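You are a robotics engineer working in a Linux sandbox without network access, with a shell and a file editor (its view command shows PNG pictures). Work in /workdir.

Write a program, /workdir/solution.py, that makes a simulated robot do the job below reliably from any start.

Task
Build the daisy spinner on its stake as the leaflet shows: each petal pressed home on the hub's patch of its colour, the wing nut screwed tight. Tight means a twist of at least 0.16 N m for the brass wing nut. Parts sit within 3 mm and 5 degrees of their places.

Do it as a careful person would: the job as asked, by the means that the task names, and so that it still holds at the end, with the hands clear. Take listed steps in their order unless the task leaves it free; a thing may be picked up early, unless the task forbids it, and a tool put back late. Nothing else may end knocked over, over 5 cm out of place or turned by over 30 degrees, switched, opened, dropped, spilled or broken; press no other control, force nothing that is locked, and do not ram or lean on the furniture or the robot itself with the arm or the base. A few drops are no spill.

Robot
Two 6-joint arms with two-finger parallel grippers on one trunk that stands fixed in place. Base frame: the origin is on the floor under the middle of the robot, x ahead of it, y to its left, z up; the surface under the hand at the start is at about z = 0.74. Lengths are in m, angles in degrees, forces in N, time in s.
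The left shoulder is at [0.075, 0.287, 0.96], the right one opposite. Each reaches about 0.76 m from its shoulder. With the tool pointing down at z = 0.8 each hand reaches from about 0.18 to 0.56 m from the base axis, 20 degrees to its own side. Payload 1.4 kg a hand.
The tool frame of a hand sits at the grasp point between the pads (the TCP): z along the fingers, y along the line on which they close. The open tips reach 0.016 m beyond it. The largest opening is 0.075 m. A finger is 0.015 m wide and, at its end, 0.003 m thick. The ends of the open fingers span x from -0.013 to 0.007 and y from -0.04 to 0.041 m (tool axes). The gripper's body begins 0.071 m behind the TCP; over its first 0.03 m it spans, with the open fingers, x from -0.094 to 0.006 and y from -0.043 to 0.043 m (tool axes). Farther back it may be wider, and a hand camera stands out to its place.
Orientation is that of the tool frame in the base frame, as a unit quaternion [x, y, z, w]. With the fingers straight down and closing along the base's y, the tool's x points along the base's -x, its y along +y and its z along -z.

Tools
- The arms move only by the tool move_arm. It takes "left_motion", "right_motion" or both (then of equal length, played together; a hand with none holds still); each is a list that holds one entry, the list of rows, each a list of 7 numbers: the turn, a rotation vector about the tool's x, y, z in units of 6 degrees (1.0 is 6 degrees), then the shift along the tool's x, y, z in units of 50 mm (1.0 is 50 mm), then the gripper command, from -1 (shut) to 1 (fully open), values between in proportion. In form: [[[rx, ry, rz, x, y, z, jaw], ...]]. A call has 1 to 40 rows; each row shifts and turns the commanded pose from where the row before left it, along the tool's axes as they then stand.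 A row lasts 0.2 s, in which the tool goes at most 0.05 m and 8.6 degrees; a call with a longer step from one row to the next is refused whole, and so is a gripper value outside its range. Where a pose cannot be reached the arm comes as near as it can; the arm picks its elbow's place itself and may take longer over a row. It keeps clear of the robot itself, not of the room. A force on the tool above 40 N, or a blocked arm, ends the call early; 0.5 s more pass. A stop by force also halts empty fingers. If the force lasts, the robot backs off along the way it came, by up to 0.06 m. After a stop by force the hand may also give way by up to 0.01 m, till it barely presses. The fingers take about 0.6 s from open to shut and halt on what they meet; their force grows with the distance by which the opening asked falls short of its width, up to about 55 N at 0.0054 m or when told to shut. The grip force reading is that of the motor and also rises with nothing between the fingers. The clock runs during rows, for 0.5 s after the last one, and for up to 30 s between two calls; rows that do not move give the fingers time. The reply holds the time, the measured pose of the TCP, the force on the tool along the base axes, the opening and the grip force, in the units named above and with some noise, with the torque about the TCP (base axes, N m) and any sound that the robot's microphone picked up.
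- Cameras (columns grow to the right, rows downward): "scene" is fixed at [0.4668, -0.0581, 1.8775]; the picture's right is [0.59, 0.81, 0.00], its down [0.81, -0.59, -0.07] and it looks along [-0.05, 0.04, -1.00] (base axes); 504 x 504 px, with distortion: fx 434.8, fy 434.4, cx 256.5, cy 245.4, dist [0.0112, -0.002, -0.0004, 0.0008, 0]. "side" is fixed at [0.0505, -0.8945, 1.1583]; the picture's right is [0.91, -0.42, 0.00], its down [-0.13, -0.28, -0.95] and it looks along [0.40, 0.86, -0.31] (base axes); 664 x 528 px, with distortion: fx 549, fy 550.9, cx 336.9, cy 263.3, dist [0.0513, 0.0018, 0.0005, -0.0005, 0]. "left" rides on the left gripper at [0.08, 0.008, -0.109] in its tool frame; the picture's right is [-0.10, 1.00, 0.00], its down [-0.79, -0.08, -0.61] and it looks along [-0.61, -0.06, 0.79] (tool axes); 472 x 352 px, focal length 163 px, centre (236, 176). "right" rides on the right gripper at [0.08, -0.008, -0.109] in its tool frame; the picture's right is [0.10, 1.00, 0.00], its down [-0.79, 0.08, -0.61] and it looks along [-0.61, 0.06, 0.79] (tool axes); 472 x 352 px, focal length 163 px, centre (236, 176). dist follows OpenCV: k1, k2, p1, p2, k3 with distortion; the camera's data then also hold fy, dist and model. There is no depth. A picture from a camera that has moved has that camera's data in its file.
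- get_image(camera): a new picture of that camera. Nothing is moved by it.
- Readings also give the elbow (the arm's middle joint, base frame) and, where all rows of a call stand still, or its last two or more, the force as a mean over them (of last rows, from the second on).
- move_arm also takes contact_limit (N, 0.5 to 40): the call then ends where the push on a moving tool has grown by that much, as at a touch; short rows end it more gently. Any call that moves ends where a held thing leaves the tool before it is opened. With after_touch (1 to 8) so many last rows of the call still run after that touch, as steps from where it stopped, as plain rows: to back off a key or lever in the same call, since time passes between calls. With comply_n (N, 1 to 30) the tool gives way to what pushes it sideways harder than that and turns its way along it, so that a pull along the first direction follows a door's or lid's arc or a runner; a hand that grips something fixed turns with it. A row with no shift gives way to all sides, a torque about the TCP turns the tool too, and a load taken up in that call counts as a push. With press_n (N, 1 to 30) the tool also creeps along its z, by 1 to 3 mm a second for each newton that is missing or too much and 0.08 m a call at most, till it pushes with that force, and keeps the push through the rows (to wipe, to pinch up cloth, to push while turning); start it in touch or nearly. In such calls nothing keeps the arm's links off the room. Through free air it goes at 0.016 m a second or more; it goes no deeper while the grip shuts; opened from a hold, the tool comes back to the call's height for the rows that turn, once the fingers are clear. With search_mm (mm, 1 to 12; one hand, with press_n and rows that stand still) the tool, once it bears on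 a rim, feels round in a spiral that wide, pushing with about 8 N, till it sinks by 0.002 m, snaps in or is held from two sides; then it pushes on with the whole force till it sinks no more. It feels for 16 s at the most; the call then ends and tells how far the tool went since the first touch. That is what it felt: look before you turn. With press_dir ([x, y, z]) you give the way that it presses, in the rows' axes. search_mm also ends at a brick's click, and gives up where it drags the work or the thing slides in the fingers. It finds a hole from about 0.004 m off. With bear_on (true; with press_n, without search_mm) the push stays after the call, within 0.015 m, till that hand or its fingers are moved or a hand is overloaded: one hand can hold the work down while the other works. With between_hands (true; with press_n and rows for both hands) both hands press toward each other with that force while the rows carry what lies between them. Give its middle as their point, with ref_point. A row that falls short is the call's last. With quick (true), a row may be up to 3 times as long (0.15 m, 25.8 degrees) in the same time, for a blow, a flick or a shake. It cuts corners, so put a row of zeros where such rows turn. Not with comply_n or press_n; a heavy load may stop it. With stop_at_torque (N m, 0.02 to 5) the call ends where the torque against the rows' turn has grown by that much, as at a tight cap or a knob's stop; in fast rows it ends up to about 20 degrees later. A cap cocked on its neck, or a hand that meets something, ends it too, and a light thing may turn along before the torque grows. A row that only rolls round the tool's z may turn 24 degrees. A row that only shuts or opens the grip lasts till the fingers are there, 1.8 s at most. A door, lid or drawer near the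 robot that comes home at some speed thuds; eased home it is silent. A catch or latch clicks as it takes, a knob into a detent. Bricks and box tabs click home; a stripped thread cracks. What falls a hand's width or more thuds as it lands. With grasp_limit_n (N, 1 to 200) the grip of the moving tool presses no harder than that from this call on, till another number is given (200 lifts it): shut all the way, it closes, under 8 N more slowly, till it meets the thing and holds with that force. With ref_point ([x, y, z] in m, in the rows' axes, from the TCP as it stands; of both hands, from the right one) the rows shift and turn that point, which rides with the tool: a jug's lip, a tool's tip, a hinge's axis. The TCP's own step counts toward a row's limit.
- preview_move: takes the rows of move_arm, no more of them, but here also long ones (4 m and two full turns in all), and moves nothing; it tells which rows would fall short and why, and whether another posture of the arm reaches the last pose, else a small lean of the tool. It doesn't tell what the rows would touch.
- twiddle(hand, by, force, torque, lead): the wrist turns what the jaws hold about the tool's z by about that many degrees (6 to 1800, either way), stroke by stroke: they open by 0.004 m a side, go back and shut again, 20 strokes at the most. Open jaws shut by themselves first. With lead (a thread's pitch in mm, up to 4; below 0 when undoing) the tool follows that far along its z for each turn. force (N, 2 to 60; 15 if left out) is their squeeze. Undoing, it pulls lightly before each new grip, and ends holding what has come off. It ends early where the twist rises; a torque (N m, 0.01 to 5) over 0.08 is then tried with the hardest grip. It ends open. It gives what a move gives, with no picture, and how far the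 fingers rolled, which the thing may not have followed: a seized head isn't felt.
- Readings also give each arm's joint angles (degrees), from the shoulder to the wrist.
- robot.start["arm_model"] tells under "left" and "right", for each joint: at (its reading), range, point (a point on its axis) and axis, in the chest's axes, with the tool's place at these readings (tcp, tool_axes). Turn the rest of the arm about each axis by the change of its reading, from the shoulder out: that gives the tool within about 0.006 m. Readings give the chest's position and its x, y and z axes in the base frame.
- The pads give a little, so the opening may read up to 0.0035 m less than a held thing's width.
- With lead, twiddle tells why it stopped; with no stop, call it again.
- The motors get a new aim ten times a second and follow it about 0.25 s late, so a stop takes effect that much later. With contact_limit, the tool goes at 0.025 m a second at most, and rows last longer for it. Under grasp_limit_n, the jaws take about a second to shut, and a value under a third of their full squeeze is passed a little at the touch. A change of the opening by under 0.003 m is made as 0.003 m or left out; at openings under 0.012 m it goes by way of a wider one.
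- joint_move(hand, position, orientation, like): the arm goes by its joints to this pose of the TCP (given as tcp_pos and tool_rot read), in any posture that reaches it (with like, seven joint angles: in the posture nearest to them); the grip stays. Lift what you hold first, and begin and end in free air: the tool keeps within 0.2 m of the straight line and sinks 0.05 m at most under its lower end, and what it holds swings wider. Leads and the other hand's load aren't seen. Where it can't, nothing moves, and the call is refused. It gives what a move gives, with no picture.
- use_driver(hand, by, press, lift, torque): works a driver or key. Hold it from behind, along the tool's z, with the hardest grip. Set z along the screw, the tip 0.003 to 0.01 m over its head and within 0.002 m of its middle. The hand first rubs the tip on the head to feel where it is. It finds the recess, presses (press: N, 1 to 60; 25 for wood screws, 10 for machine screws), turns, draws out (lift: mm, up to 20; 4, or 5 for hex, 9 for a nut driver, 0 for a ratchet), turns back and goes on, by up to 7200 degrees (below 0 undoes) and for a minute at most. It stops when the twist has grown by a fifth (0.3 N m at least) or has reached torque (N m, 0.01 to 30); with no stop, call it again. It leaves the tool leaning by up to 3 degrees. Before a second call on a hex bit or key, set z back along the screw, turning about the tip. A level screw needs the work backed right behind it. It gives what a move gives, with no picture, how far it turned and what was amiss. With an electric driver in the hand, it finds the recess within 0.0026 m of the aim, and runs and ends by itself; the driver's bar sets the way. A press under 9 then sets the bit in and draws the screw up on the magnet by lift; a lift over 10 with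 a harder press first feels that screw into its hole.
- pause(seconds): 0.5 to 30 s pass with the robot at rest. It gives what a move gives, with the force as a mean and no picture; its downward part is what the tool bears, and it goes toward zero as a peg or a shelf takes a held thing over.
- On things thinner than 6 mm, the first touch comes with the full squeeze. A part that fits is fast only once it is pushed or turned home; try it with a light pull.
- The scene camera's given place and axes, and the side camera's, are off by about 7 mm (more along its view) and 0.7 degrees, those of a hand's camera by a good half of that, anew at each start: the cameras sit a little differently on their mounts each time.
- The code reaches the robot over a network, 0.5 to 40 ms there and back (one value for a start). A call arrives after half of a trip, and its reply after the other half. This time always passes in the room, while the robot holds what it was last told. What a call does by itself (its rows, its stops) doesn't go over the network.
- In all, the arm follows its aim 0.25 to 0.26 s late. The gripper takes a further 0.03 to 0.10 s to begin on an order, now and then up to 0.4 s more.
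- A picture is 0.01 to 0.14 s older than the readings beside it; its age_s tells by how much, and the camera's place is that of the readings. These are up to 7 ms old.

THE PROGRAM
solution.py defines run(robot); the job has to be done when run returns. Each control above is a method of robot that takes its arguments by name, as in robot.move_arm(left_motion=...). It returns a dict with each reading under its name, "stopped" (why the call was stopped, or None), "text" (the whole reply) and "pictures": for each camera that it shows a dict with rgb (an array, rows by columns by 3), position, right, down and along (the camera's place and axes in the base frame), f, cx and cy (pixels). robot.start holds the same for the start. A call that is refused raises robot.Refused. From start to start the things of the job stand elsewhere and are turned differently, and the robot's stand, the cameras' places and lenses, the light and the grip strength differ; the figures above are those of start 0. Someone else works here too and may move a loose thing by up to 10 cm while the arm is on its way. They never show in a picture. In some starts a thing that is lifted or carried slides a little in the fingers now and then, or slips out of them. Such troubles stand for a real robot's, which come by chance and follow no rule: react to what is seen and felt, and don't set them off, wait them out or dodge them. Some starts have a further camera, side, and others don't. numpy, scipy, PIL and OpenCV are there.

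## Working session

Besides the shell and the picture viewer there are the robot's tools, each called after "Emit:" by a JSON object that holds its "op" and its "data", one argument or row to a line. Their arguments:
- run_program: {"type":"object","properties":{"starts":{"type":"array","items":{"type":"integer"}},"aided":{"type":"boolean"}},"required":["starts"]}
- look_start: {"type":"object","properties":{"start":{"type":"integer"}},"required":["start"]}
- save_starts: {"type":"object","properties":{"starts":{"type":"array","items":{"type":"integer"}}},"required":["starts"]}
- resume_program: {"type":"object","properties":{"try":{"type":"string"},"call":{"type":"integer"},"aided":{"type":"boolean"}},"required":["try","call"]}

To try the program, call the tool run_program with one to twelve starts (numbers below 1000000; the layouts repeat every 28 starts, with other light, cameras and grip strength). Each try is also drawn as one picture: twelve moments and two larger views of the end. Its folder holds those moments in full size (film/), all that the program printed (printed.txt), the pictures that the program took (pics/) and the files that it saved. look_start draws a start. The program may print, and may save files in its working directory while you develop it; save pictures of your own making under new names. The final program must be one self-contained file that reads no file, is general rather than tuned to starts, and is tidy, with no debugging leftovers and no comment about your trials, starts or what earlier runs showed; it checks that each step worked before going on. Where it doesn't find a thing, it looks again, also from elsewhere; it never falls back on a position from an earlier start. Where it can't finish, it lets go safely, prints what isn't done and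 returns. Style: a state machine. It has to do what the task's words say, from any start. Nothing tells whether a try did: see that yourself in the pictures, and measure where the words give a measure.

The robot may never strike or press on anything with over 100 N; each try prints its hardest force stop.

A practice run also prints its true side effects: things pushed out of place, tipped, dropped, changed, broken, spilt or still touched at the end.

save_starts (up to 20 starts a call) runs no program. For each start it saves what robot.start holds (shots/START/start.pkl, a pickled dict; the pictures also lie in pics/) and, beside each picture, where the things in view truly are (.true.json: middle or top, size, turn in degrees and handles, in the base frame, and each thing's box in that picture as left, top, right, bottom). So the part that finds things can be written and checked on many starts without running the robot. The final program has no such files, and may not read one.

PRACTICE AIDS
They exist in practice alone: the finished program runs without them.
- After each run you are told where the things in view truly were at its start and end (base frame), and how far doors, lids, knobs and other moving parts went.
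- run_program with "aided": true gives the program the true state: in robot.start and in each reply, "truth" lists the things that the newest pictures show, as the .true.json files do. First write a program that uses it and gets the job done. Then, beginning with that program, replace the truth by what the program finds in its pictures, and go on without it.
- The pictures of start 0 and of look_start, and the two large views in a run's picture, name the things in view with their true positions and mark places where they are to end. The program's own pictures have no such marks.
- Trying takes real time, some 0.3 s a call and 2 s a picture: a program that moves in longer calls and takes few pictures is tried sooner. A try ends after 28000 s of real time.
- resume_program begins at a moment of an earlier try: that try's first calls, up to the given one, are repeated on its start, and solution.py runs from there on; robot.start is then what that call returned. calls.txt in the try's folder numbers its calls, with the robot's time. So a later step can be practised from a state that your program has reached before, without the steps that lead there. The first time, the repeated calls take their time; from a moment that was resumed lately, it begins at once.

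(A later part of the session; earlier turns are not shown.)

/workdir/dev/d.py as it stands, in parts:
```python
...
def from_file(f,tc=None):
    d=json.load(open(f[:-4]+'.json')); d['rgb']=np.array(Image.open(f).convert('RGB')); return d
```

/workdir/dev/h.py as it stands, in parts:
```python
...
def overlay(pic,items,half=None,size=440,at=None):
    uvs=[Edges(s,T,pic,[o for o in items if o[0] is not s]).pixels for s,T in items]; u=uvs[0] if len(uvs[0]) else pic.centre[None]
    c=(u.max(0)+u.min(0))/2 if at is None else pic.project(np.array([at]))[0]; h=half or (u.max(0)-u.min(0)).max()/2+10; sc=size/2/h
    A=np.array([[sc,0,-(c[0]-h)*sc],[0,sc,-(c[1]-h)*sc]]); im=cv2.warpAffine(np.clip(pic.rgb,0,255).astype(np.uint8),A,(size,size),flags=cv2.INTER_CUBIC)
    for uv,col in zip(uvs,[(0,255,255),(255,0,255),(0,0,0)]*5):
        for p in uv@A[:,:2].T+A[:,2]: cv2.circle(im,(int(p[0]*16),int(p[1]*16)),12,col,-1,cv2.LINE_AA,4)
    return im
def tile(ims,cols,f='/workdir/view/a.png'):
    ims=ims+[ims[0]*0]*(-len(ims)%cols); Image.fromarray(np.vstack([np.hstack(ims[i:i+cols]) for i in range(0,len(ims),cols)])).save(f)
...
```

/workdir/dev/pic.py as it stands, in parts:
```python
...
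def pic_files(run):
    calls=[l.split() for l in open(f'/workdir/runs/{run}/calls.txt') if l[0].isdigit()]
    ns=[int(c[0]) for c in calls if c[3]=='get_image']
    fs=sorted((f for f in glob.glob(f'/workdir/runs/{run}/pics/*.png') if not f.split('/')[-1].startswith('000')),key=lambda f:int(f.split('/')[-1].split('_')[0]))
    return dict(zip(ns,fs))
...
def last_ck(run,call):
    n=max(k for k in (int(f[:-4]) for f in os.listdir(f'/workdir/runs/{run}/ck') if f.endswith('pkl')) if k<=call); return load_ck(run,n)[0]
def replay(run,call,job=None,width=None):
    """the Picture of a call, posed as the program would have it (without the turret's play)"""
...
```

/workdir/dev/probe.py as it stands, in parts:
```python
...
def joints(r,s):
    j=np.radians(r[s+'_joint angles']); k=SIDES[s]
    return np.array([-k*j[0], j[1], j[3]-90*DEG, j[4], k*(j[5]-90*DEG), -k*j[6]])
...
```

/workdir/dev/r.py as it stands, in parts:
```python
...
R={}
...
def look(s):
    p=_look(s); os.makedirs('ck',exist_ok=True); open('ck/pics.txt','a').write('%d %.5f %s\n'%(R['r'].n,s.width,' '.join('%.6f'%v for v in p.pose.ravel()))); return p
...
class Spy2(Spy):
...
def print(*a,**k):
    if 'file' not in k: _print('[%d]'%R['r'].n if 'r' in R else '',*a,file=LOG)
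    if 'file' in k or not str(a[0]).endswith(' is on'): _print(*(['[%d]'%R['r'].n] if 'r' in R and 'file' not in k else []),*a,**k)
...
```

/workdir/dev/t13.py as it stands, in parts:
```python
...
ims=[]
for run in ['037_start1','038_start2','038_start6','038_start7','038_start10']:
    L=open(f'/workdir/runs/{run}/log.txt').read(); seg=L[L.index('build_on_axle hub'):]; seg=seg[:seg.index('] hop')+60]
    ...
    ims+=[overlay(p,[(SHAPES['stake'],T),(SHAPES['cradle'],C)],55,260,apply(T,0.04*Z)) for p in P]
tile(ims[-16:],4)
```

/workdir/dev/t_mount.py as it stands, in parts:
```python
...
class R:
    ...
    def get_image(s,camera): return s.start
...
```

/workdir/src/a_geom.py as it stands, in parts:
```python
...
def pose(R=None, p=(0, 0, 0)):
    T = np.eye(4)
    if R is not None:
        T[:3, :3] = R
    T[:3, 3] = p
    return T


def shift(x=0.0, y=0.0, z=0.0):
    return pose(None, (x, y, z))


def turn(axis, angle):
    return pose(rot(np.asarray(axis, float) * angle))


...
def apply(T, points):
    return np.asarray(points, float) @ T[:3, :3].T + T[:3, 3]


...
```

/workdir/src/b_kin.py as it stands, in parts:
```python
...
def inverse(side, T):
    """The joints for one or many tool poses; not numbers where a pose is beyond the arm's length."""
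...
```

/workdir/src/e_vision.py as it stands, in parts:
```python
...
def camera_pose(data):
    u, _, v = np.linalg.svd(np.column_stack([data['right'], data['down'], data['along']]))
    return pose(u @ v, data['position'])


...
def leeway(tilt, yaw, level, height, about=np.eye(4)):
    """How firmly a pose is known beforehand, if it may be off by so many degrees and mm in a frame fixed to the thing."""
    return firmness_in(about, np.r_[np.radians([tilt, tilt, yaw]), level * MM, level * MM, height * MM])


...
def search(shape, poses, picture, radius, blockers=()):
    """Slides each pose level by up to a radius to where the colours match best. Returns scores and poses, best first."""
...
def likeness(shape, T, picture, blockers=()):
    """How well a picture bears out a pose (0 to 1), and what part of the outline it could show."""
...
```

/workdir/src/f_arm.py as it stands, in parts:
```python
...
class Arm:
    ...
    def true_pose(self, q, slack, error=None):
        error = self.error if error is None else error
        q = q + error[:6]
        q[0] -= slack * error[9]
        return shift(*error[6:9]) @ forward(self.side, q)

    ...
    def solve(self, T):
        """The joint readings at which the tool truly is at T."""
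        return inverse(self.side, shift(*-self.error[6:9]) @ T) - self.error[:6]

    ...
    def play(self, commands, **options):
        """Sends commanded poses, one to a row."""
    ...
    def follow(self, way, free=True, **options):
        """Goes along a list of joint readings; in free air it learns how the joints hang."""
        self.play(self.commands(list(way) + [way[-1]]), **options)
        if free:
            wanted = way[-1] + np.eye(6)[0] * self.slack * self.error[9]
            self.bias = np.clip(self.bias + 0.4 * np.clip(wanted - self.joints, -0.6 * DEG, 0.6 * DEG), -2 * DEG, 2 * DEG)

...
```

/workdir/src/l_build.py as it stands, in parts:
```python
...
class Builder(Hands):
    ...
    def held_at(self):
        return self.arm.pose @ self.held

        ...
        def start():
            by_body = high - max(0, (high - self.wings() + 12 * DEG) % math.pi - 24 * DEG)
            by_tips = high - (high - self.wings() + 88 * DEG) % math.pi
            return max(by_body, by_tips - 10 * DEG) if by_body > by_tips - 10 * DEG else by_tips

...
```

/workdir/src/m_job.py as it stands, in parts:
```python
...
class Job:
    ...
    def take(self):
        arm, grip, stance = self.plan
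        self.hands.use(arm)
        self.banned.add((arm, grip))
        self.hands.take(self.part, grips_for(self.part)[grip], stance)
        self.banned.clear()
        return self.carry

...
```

View /workdir/view/a.png

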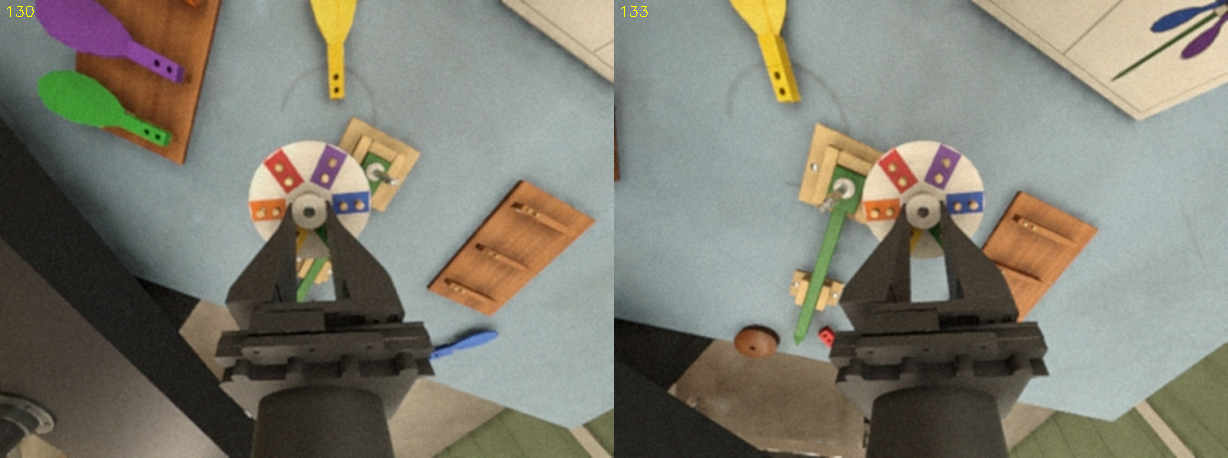

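```bash
cd /workdir && sed -i '/job.spinner.track(P)/d' dev/t13.py && sed -i 's/tile(ims\[-16:\],4)/tile(ims,4)/' dev/t13.py && python3 dev/t13.py | tail -8
```

```text
038_start7 [130, 133] ['0.3042 [ 45.6  -1.   -2.5 476.7 143.8 743.6]'] ['hop 0.094 0.064 (0,0) -> 0.08353 ', 'hop 0.093 0.064 (1,0) -> 0.0831 ']
  prior [ 44.98  -0.     0.   478.54 138.8  740.  ]
  crad  [ 44.86  -0.51   0.07 476.48 140.94 740.93] [475.99 140.3  829.92] [0.89, 0.15]
  stake [ 45.04  -0.59   0.03 476.91 141.86 740.85] [476.29 141.17 829.85]
038_start10 [168] ['0.7822 [  0.9  -0.8  -0.9 476.1  34.4 738.4]'] ['hop 0.094 0.064 (0,0) -> 0.06421 ', 'hop 0.094 0.064 (0,0) -> 0.0662 ']
  prior [  0.02  -0.    -0.   473.56  33.24 740.  ]
  crad  [ -0.06   0.37  -1.13 470.62  32.24 740.23] [471.19  33.99 829.22] [0.95]
  stake [ -0.63   0.4   -1.1  471.26  31.17 740.28] [471.89  32.86 829.26]
```

View /workdir/view/a.png

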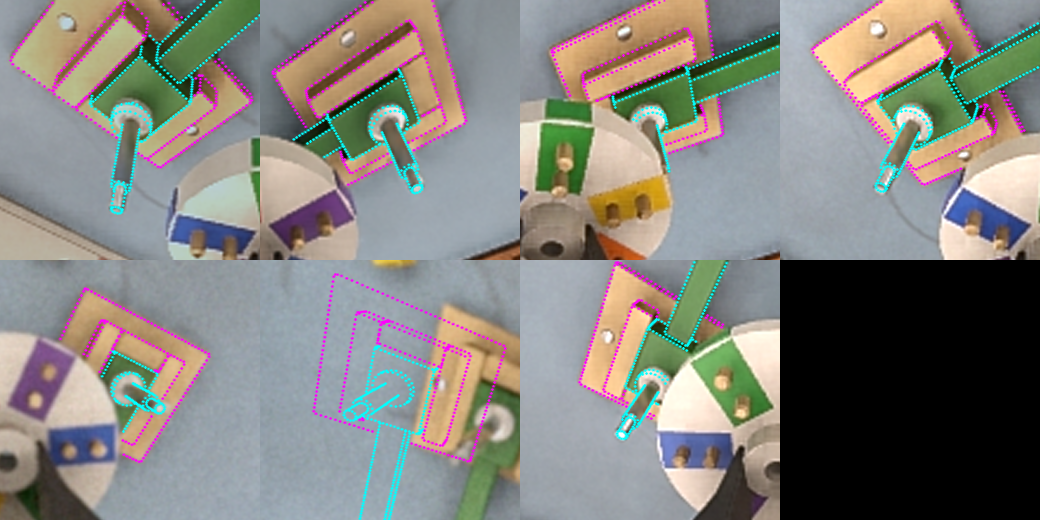

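```bash
cd /workdir && cat > /tmp/t.py <<'E'
exec(open('/workdir/dev/r.py').read())
run='038_start7'; F=pic_files(run); job=last_ck(run,130); arm=job.hands.arm
print(np.degrees(arm.error[:6]),arm.error[6:9]*1000)
for c in (127,130,133):
    d=from_file(F[c]); T=camera_pose(d)@inv(MOUNTS['left']); print(c,F[c][-14:],d['age_s'],ypr(T),np.degrees(inverse('left',T)))
E
python3 /tmp/t.py; sed -n 127,140p runs/038_start7/calls.txt
```

```text
[ 0.45 -0.17  0.63  7.64 -1.18 -1.07] [33.81 20.67 -5.2 ]
127 s/151_left.png 0.04 [-148.12  -11.45 -172.17  253.02   46.41  824.45] [-38.37  20.12  32.09  34.15 -13.36 -71.46]
130 s/155_left.png 0.027 [ 75.07 -11.74 172.41 399.52 106.61 883.02] [-41.24  30.71   0.96  56.62  13.85  64.68]
133 s/158_left.png 0.033 [ 77.77  -7.67 158.78 565.5   47.96 899.2 ] [-34.9   64.09 -59.98  68.69  14.74  71.01]
127 185.7 s get_image
128 185.8 s preview_move
129 190.7 s move_arm
130 190.7 s get_image
131 190.8 s preview_move
132 194.3 s move_arm
133 194.4 s get_image
134 194.6 s preview_move
135 197.1 s move_arm
136 198.3 s move_arm
137 199.2 s move_arm
138 201.6 s move_arm
139 202.8 s move_arm
140 203.7 s move_arm
```

```bash
cd /workdir && cat > /tmp/t.py <<'E'
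exec(open('/workdir/dev/r.py').read())
run='038_start7'; job=last_ck(run,130); arm=job.hands.arm; S=job.scene.places['stake']
for c in (130,133):
    p=replay(run,c,job); p.blockers.append((SHAPES['hub'],inv(arm.mount)@job.hands.held))
    best=[]
    for a in range(-20,21,5):
        ax=rot(Z*-35*DEG)[:,1]; G=shift(*p.pose[:3,3])@turn(ax,a*DEG)@shift(*-p.pose[:3,3]); 
        for sc,T in search(SHAPES[STAND],[G@S],p,0.04)[:1]:
            T=fit(SHAPES[STAND],T,[p],leeway(8,8,25,25),COARSE)[0]; T=fit(SHAPES['cradle'],T,[p],leeway(8,8,25,25),FINE,[(SHAPES['stake'],T)])[0]
            best.append((likeness(SHAPES['cradle'],T,p,[(SHAPES['stake'],T)])[0],T))
    s,T=max(best,key=lambda b:b[0]); true=S@inv(T)@p.tool
    print(c,round(s,2),'model',ypr(p.tool),'\n  seen',ypr(true),'q',np.degrees(arm.solve(true)))
for q,sl,held,back,w in arm.sightings: print(np.degrees(q),tw(back@arm.true_pose(q,sl)@held))
for r in ['037_start1']+['038_start%d'%k for k in (0,2,3,4,5,6,7,8,9,10)]:
    j=last_ck(r,60); print(r,*[np.r_[np.degrees(a.error[:6]),a.error[6:9]*1000].round(1) for a in j.hands.arms])
E
python3 /tmp/t.py
```

```text
130 0.9 model [  74.86  -14.17 -179.83  406.8   149.53  878.68] 
  seen [  74.98  -14.17 -179.42  409.32  147.18  879.61] q [-41.18  31.74  -0.87  57.8   13.66  64.54]
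133 0.87 model [ 77.79  -9.39 166.64 573.11  87.82 885.63] 
  seen [ 76.13 -12.55 174.33 539.42 109.43 844.42] q [-35.1   59.33 -41.54  63.19  14.9   71.02]
[-25.59  33.3  -15.53  62.46  -0.52  -0.6 ] [-0.57  0.04 -0.04 -0.05  0.09 -1.17]
[-22.53  39.59 -18.1   60.46   0.9  -64.41] [-0.12  0.07  0.   -0.24 -0.17 -0.57]
[-38.58  41.61 -21.5   62.23   1.42  59.22] [-0.31 -0.64 -0.13 -0.75  0.31  0.29]
[-32.01  13.31  28.73   9.72   4.07  -3.8 ] [-0.71  0.24  0.09  0.85 -0.49  1.16]
[-11.09  12.1   36.27  11.29 -14.63 -74.8 ] [-1.27  0.01 -0.15 -0.55 -0.83  0.01]
[-52.59  17.89  28.42  17.61  20.7   65.61] [-1.01 -0.03  0.04  0.58 -0.22  0.5 ]
[-32.82  27.31   6.57  31.79  12.83 -33.7 ] [-0.68  0.27 -0.02  0.52 -0.09 -1.15]
037_start1 [-1.3 -0.   0.5  2.6  1.2  1.7 11.5  5.3  2.2] [ -0.7  -0.2   0.5  -1.9   0.2   0.  -14.8   3.2   2.4]
038_start0 [-0.3  0.1  0.5  0.2 -1.1 -1.4  8.3 18.1  2.4] [-0.4  0.1  0.4 -2.  -1.4  2.9 -8.3 11.4  4.6]
038_start2 [ 0.5 -0.1  0.7  1.7 -0.6  2.3  3.6  9.3  2.5] [ 0.6 -0.1  0.3 -0.2 -0.9 -1.6 -2.7  9.4  1. ]
038_start3 [ -1.6   0.3  -0.7  -4.5   1.2  -2.5 -30.8  16.1   3.1] [ -1.1   0.3  -0.1  -2.1   0.3   2.9 -27.2   6.    2.9]
038_start4 [-0.6  0.2 -0.  -1.8  0.  -2.3 -6.9 12.6  4.2] [ -0.4  -1.8   1.6  -3.7  -0.9   1.1 -17.7  11.1  -1.4]
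038_start5 [ 0.4 -0.   0.5  4.3 -0.4 -0.8 26.   2.2 -0.5] [-0.3  0.2  0.6 -0.1  2.3 -3.2 12.3 -4.   2.7]
038_start6 [-1.  -0.   0.3  0.   2.4 -1.9 -2.4 10.3  1.6] [ -0.3  -0.2   0.6  -1.7  -0.8   0.7 -11.9  10.4   2.8]
038_start7 [ 0.4 -0.2  0.6  7.6 -1.2 -1.1 33.8 20.7 -5.2] [-0.1  0.5 -0.  -0.4  0.8  2.4 -0.1  9.7  3.2]
038_start8 [  0.5  -0.3   0.5  -0.3   0.1   0.1  -1.2 -26.    1.3] [ -0.    1.   -0.6   1.6   1.   -2.1   7.2 -28.6   3.4]
038_start9 [-0.3  0.2  0.2  2.  -1.9  1.4  0.7 -6.8  2. ] [  0.1   0.    0.2  -1.3  -1.1  -5.3 -19.4 -12.1   2.5]
038_start10 [ -0.9  -0.5   1.    0.5   2.2  -0.7   5.3 -16.5   1.9] [  0.1   0.2   0.3   0.8  -1.4  -0.6   1.1 -14.1   2.4]
```

```bash
cd /workdir && cat >> /tmp/t.py <<'E'
items=[(SHAPES[n],P) for n,P in job.scene.places.items() if n not in('robot',)]
a=overlay(p,items,236,560,apply(p.pose,(0,0,1))); p.pose=true@arm.mount; b=overlay(p,items,236,560,apply(p.pose,(0,0,1))); tile([a[60:440],b[60:440]],2)
E
python3 /tmp/t.py >/dev/null; ls runs/038_start7/film
```

```text
00_0s.png
01_16s.png
02_37s.png
03_62s.png
04_85s.png
05_103s.png
06_121s.png
07_146s.png
08_179s.png
09_224s.png
10_263s.png
11_278s.png
```

View /workdir/view/a.png

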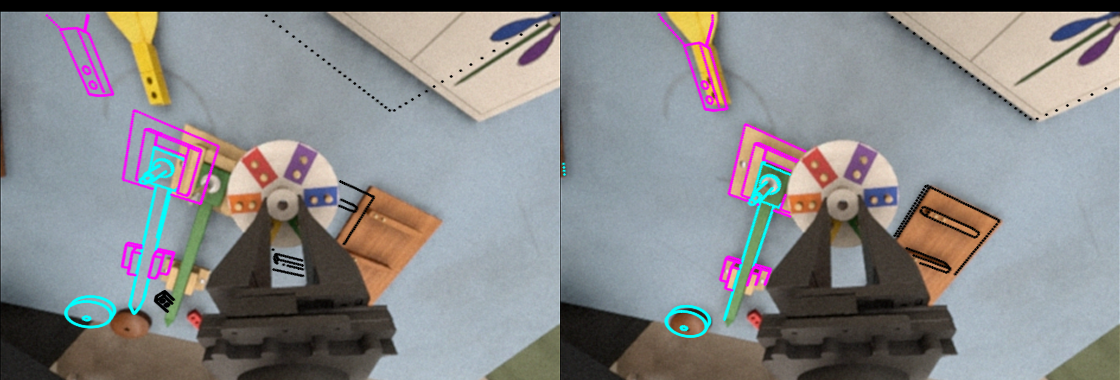

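```bash
cd /workdir && cat > solution.py <<'E'
exec(open('/workdir/dev/r.py').read())
def run(robot):
    R['r']=robot=Spy2(robot); print(robot.start['text'][:700])
    job=last_ck('038_start7',130); arm=job.hands.arm; S=job.scene.places['stake']; arm.take(robot.start); arm.command=arm.read_pose
    for k in range(3):
        p=arm.look(); p.blockers.append((SHAPES['hub'],inv(arm.mount)@job.hands.held))
        print(np.degrees(arm.joints),ypr(arm.read_pose),likeness(SHAPES['cradle'],S,p),robot.truth['spinner hub']['centre'],ypr(job.hands.held_at()))
        arm.take(robot.pause(seconds=1))
E
```

```text
(no output)
```

Emit:
{"op": "resume_program", "data": {
  "try": "038_start7",
  "call": 132,
  "aided": true
}}

```text
start 7: the program ran to its end; ended at 199 s after 6 calls; force stops 0; side effects: ds hub is still touched; picture: runs/039_start7/film.png
truly, at the start (base frame, m): spinner hub middle [0.257, 0.066, 0.752], turned -114.0 degrees; daisy centre middle [0.483, -0.022, 0.748], turned -46.0 degrees; red petal middle [0.583, 0.104, 0.749], turned 2.0 degrees; orange petal middle [0.331, 0.36, 0.771], turned 74.0 degrees; yellow petal middle [0.477, 0.264, 0.748], turned -45.0 degrees; green petal middle [0.241, 0.273, 0.771], turned -46.0 degrees; blue petal middle [0.552, -0.216, 0.748], turned 129.0 degrees; purple petal middle [0.285, 0.315, 0.771], turned -166.0 degrees; brass wing nut middle [0.446, -0.176, 0.748], turned -5.0 degrees; spinner stake middle [0.394, 0.041, 0.787], turned -45.0 degrees; left petal rack middle [0.292, 0.31, 0.754], turned 134.0 degrees; right petal rack middle [0.622, -0.057, 0.754], turned -45.0 degrees; daisy spinner leaflet middle [0.691, 0.294, 0.873], turned -46.0 degrees
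truly, at the end (base frame, m): spinner hub middle [0.558, 0.088, 0.841], turned 104.0 degrees; daisy centre middle [0.248, -0.031, 0.748], turned 163.0 degrees; red petal middle [0.346, -0.107, 0.748], turned -88.0 degrees; orange petal middle [0.331, 0.36, 0.771], turned 74.0 degrees; yellow petal middle [0.477, 0.264, 0.748], turned -45.0 degrees; green petal middle [0.241, 0.273, 0.771], turned -46.0 degrees; blue petal middle [0.552, -0.216, 0.748], turned 129.0 degrees; purple petal middle [0.285, 0.315, 0.771], turned -166.0 degrees; brass wing nut middle [0.446, -0.176, 0.748], turned -5.0 degrees; spinner stake middle [0.394, 0.041, 0.787], turned -45.0 degrees; right petal rack middle [0.622, -0.057, 0.754], turned -45.0 degrees; daisy spinner leaflet middle [0.691, 0.294, 0.873], turned -46.0 degrees; left petal rack middle [0.292, 0.31, 0.754], turned 134.0 degrees
[0] time_s: 194.3
left_tcp_pos: [0.5642, 0.0477, 0.9001]
left_tool_rot: [0.772, 0.605, 0.166, 0.101]
left_wrist_force: [-2.9, 2.3, -1.5]
left_moment: [-0.25, -0.3, 0.04]
left_gripper_width: 0.022
left_grip_force: 30.1
left_joint angles: [35.0, 63.5, 0.0, 30.9, 68.5, 104.7, -71.0]
left_elbow: [0.2699, 0.1532, 1.0782]
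right_tcp_pos: [0.1976, -0.5498, 0.9706]
right_tool_rot: [0.5, 0.866, -0.002, 0.002]
right_wrist_force: [-0.4, -0.1, -0.8]
right_moment: [0.0, -0.03, 0.02]
right_gripper_width: 0.0751
right_grip_force: 0.1
right_joint angles: [-61.0, 12.3, 0.0, 93.1, 74.4, 90.1, -0.9]
right_elbow: [0.0971, -0.3661, 1.2179]
left joints allow a turn about the tool's z of: [40.0, -10.0]
chest position: 
[1] [-35.    63.52 -59.11  68.48  14.71  71.03] [ 77.61  -7.71 158.89 564.2   47.7  900.1 ] (0.11370327733715968, 1.0) [0.541, 0.098, 0.82] [103.99  10.75  -9.22 578.63  87.09 855.64]
[3] [-34.92  64.09 -58.12  67.07  14.76  71.01] [ 77.7   -7.76 158.99 565.7   47.7  890.9 ] (0.16133671161391283, 1.0) [0.558, 0.088, 0.841] [104.11  10.6   -9.16 580.21  87.11 846.52]
[5] [-34.93  64.09 -55.72  67.07  14.83  71.04] [ 77.34  -8.8  161.18 559.2   52.3  878.5 ] (0.29153975044490826, 1.0) [0.558, 0.088, 0.841] [104.35   8.75  -7.6  572.41  92.73 835.24]
```

```bash
cd /workdir && cat > solution.py <<'E'
exec(open('/workdir/dev/r.py').read())
def run(robot):
    R['r']=robot=Spy2(robot)
    job=last_ck('038_start7',130); arm=job.hands.arm; arm.take(robot.start); arm.command=arm.read_pose
    def watch(tag,n=7):
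        Q=[];H=[]
        for k in range(n):
            d=robot.get_image(camera='left')['pictures']['left']; Q.append(np.degrees(inverse('left',camera_pose(d)@inv(MOUNTS['left'])))); H.append(robot.truth['spinner hub']['centre'][2])
        Q=np.array(Q); print(tag,'cmd',np.degrees(inverse('left',arm.command))[1:4].round(1),'elbow',Q[:,2].round(1),'ptp',np.ptp(Q,axis=0)[1:4].round(1),'hubz',H,'F',arm.force)
    watch('as is',12)
    q0=np.radians([-35,55,-45,62,14,70])
    for e in (-40,-50,-55,-59,-62,-64,-55,-45):
        q=q0.copy(); q[2]=e*DEG; q[1]=(55-(e+45)/2)*DEG
        try: arm.follow(arm.arc(q))
        except Setback as s: print(s)
        watch(e,6)
E
```

```text
(no output)
```

Emit:
{"op": "resume_program", "data": {
  "try": "038_start7",
  "call": 132,
  "aided": true
}}

```text
start 7: the program ran to its end; ended at 207 s after 68 calls; force stops 0; side effects: ds hub is still touched; picture: runs/040_start7/film.png
truly, at the start (base frame, m): spinner hub middle [0.257, 0.066, 0.752], turned -114.0 degrees; daisy centre middle [0.483, -0.022, 0.748], turned -46.0 degrees; red petal middle [0.583, 0.104, 0.749], turned 2.0 degrees; orange petal middle [0.331, 0.36, 0.771], turned 74.0 degrees; yellow petal middle [0.477, 0.264, 0.748], turned -45.0 degrees; green petal middle [0.241, 0.273, 0.771], turned -46.0 degrees; blue petal middle [0.552, -0.216, 0.748], turned 129.0 degrees; purple petal middle [0.285, 0.315, 0.771], turned -166.0 degrees; brass wing nut middle [0.446, -0.176, 0.748], turned -5.0 degrees; spinner stake middle [0.394, 0.041, 0.787], turned -45.0 degrees; left petal rack middle [0.292, 0.31, 0.754], turned 134.0 degrees; right petal rack middle [0.622, -0.057, 0.754], turned -45.0 degrees; daisy spinner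 leaflet middle [0.691, 0.294, 0.873], turned -46.0 degrees
truly, at the end (base frame, m): spinner hub middle [0.565, 0.076, 0.898], turned 100.0 degrees; daisy centre middle [0.248, -0.031, 0.748], turned 163.0 degrees; red petal middle [0.346, -0.107, 0.748], turned -88.0 degrees; yellow petal middle [0.477, 0.264, 0.748], turned -45.0 degrees; green petal middle [0.241, 0.273, 0.771], turned -46.0 degrees; blue petal middle [0.552, -0.216, 0.748], turned 129.0 degrees; purple petal middle [0.285, 0.315, 0.771], turned -166.0 degrees; brass wing nut middle [0.446, -0.176, 0.748], turned -5.0 degrees; spinner stake middle [0.394, 0.041, 0.787], turned -45.0 degrees; right petal rack middle [0.622, -0.057, 0.754], turned -45.0 degrees; daisy spinner leaflet middle [0.691, 0.294, 0.873], turned -46.0 degrees; left petal rack middle [0.292, 0.31, 0.754], turned 134.0 degrees
[12] as is cmd [ 63.7 -59.5  68.7] elbow [-60.2 -59.8 -59.6 -59.5 -59.2 -59.  -59.1 -59.3 -59.1 -59.  -59.  -58.9] ptp [0.6 1.3 1.7] hubz [0.82, 0.817, 0.816, 0.815, 0.815, 0.814, 0.814, 0.814, 0.814, 0.815, 0.815, 0.815] F [-2.9  2.3 -1.5]
[19] -40 cmd [ 50.8 -39.8  61.4] elbow [-46.9 -46.7 -46.3 -46.4 -46.7 -46.7] ptp [1.  0.6 0.7] hubz [0.878, 0.879, 0.881, 0.884, 0.885, 0.885] F [ 2.1 -1.3  0. ]
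[26] -50 cmd [ 57.1 -50.4  61.2] elbow [-57.9 -57.6 -58.4 -58.3 -58.5 -58.4] ptp [0.3 0.9 1.4] hubz [0.856, 0.857, 0.857, 0.856, 0.855, 0.854] F [-3.3  3.  -1. ]
[33] -55 cmd [ 57.9 -54.3  60.9] elbow [-57.7 -57.4 -56.8 -56.7 -56.4 -56.3] ptp [0.5 1.4 1.4] hubz [0.798, 0.792, 0.789, 0.786, 0.784, 0.783] F [-21.9  17.3  -8.9]
[34] the left arm was stopped: stopped in row 1 (left hand): the arm was blocked; the commanded pose is now the measured one
[40] -59 cmd [ 64.9 -53.7  58.7] elbow [-54.5 -54.6 -55.  -54.8 -54.9 -54.9] ptp [0.4 0.5 1.2] hubz [0.776, 0.776, 0.776, 0.778, 0.779, 0.781] F [ 0.6 -0.5 -0.8]
[47] -62 cmd [ 61.1 -61.9  61.4] elbow [-57.3 -56.9 -56.9 -56.5 -56.1 -55.9] ptp [0.1 1.4 0.2] hubz [0.871, 0.871, 0.871, 0.871, 0.871, 0.871] F [-9.7  5.9 -3.5]
[48] the left arm was stopped: stopped in row 3 (left hand): the arm was blocked; the commanded pose is now the measured one
[54] -64 cmd [ 64.5 -54.2  62.8] elbow [-54.5 -54.5 -54.5 -54.7 -54.7 -54.3] ptp [0.7 0.4 0.5] hubz [0.822, 0.822, 0.822, 0.821, 0.822, 0.822] F [ 3.2 -1.4  0.7]
[61] -55 cmd [ 57.9 -55.2  60.9] elbow [-56.2 -56.1 -56.1 -56.1 -56.1 -56.1] ptp [0.  0.1 0.1] hubz [0.923, 0.921, 0.92, 0.918, 0.916, 0.915] F [ 1.3 -1.7  0.2]
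[68] -45 cmd [ 53.1 -44.1  61.9] elbow [-43.2 -43.2 -43.2 -43.4 -43.6 -43.7] ptp [0.2 0.5 0.2] hubz [0.902, 0.9, 0.899, 0.898, 0.898, 0.898] F [ 2.  -0.3  0.7]
```

```bash
cd /workdir && cat > solution.py <<'E'
exec(open('/workdir/dev/r.py').read())
def run(robot):
    R['r']=robot=Spy2(robot)
    job=last_ck('038_start7',130); arm=job.hands.arm; arm.take(robot.start); arm.command=arm.read_pose
    def watch(tag):
        robot.get_image(camera='left'); m=apply(job.hands.held_at(),0.012*Z)
        return '%s q%s tcp%s err%s F%s'%(tag,np.degrees(arm.joints[1:4]).round(1),(arm.read_pose[:3,3]*1000).round(),((robot.truth['spinner hub']['centre']-m)*1000).round(),arm.force.round())
    q0=np.radians([-35,55,-45,62,14,70])
    for e in (0,-15,-25,-30,-35,-40,-45,-50,-55,-45,-35,-25,0):
        q=q0.copy(); q[2]=e*DEG; q[1]=(52-(e+45)*0.58)*DEG; q[3]=75*DEG-q[1]-q[2]
        try: arm.follow(arm.arc(q))
        except Setback as s: print(s)
        a=watch('%d cmd%s'%(e,np.degrees(inverse('left',arm.command))[1:4].round(1))); arm.play([arm.command]*8); print(a,'|',watch(''))
E
```

```text
(no output)
```

Emit:
{"op": "resume_program", "data": {
  "try": "038_start7",
  "call": 130,
  "aided": true
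}}

```text
start 7: the program ran to its end; ended at 236 s after 52 calls; force stops 0; side effects: ds hub is still touched; picture: runs/041_start7/film.png
truly, at the start (base frame, m): spinner hub middle [0.257, 0.066, 0.752], turned -114.0 degrees; daisy centre middle [0.483, -0.022, 0.748], turned -46.0 degrees; red petal middle [0.583, 0.104, 0.749], turned 2.0 degrees; orange petal middle [0.331, 0.36, 0.771], turned 74.0 degrees; yellow petal middle [0.477, 0.264, 0.748], turned -45.0 degrees; green petal middle [0.241, 0.273, 0.771], turned -46.0 degrees; blue petal middle [0.552, -0.216, 0.748], turned 129.0 degrees; purple petal middle [0.285, 0.315, 0.771], turned -166.0 degrees; brass wing nut middle [0.446, -0.176, 0.748], turned -5.0 degrees; spinner stake middle [0.394, 0.041, 0.787], turned -45.0 degrees; left petal rack middle [0.292, 0.31, 0.754], turned 134.0 degrees; right petal rack middle [0.622, -0.057, 0.754], turned -45.0 degrees; daisy spinner leaflet middle [0.691, 0.294, 0.873], turned -46.0 degrees
truly, at the end (base frame, m): spinner hub middle [0.462, 0.145, 0.892], turned 105.0 degrees; daisy centre middle [0.248, -0.031, 0.748], turned 163.0 degrees; red petal middle [0.346, -0.107, 0.748], turned -88.0 degrees; orange petal middle [0.331, 0.36, 0.771], turned 74.0 degrees; yellow petal middle [0.477, 0.264, 0.748], turned -45.0 degrees; green petal middle [0.241, 0.273, 0.771], turned -46.0 degrees; blue petal middle [0.552, -0.216, 0.748], turned 129.0 degrees; purple petal middle [0.285, 0.315, 0.771], turned -166.0 degrees; brass wing nut middle [0.446, -0.176, 0.748], turned -5.0 degrees; spinner stake middle [0.394, 0.041, 0.787], turned -45.0 degrees; daisy spinner leaflet middle [0.691, 0.294, 0.873], turned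 -46.0 degrees; left petal rack middle [0.292, 0.31, 0.754], turned 134.0 degrees; right petal rack middle [0.622, -0.057, 0.754], turned -45.0 degrees
[4] 0 cmd[24.2 -0.7 48.5] q[25.5 -0.4 49.5] tcp[455. 120. 928.] err[ -1. -18.  -1.] F[ 0. -1. -0.] |  q[25.5 -0.4 49.5] tcp[455. 120. 928.] err[ -1. -18.  -1.] F[-0. -0. -1.]
[8] -15 cmd[ 34.6 -15.5  55.3] q[ 34.  -15.   55.3] tcp[486.  97. 935.] err[ -0. -16.  -1.] F[-2.  2. -1.] |  q[ 34.  -15.1  55.3] tcp[487.  97. 935.] err[ -0. -16.  -1.] F[-2.  1. -1.]
[12] -25 cmd[ 40.6 -25.5  59.6] q[ 40.1 -25.2  59.6] tcp[505.  85. 935.] err[ -2. -16.  -1.] F[-1.  1. -1.] |  q[ 40.1 -25.2  59.6] tcp[505.  85. 935.] err[ -2. -16.  -1.] F[-2.  1. -1.]
[16] -30 cmd[ 43.7 -30.4  61.7] q[ 43.8 -31.4  62.5] tcp[515.  80. 935.] err[ -2. -16.  -1.] F[-1.  1. -1.] |  q[ 43.8 -31.5  62.5] tcp[515.  80. 935.] err[ -3. -16.  -1.] F[-2.  1. -1.]
[20] -35 cmd[ 46.4 -35.2  63.5] q[ 46.1 -35.1  63.7] tcp[522.  76. 934.] err[ -3. -15.  -1.] F[-2.  1. -1.] |  q[ 46.1 -35.2  63.7] tcp[522.  76. 934.] err[ -3. -15.  -1.] F[-2.  1. -1.]
[24] -40 cmd[ 49.3 -40.1  65.7] q[ 49.1 -40.3  65.9] tcp[528.  68. 933.] err[ -4. -14.  -2.] F[-2.  2. -2.] |  q[ 49.1 -40.3  65.9] tcp[528.  68. 933.] err[ -4. -15.  -2.] F[-2.  1. -1.]
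[28] -45 cmd[ 52.2 -45.   67.8] q[ 51.9 -44.4  67.5] tcp[535.  68. 929.] err[ -5. -14.  -3.] F[-1.  2. -1.] |  q[ 51.9 -44.8  67.7] tcp[535.  68. 931.] err[ -5. -14.  -3.] F[-2.  1. -1.]
[32] -50 cmd[ 55.1 -50.2  70.1] q[ 55.2 -50.4  70.4] tcp[538.  60. 928.] err[ -7. -12.  -4.] F[-2.  3. -2.] |  q[ 55.2 -50.8  70.5] tcp[539.  60. 930.] err[ -8. -11.  -5.] F[-2.  1. -1.]
[36] -55 cmd[ 57.9 -55.1  72. ] q[ 57.4 -54.4  70. ] tcp[550.  56. 930.] err[-12.  -8. -10.] F[-2.  2. -1.] |  q[ 57.4 -55.   70. ] tcp[552.  55. 932.] err[-11. -10.  -5.] F[-3.  2. -1.]
[40] -45 cmd[ 50.8 -44.4  67.4] q[ 53.9 -47.2  69.8] tcp[532.  64. 924.] err[  5. -20.  14.] F[ 2. -2.  1.] |  q[ 53.6 -46.6  69. ] tcp[533.  63. 924.] err[ -6. -13.  -6.] F[ 3. -2.  0.]
[44] -35 cmd[ 44.8 -34.2  62.9] q[ 46.5 -35.7  64.4] tcp[521.  74. 933.] err[ -3. -16.  -3.] F[ 1. -1.  1.] |  q[ 46.5 -35.7  64.4] tcp[521.  75. 933.] err[ -3. -16.  -3.] F[ 2. -1. -0.]
[48] -25 cmd[ 38.8 -23.9  58.5] q[ 40.4 -25.2  59.7] tcp[506.  88. 933.] err[ -2. -17.  -2.] F[ 2. -2.  1.] |  q[ 40.4 -25.1  59.7] tcp[506.  88. 933.] err[ -2. -16.  -2.] F[ 1. -1. -0.]
[52] 0 cmd[24.3  1.1 48. ] q[25.6 -0.2 49.6] tcp[453. 120. 925.] err[ -2. -18.  -1.] F[ 0. -2. -0.] |  q[25.6 -0.2 49.6] tcp[453. 120. 925.] err[ -2. -18.  -1.] F[ 1. -1. -0.]
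```

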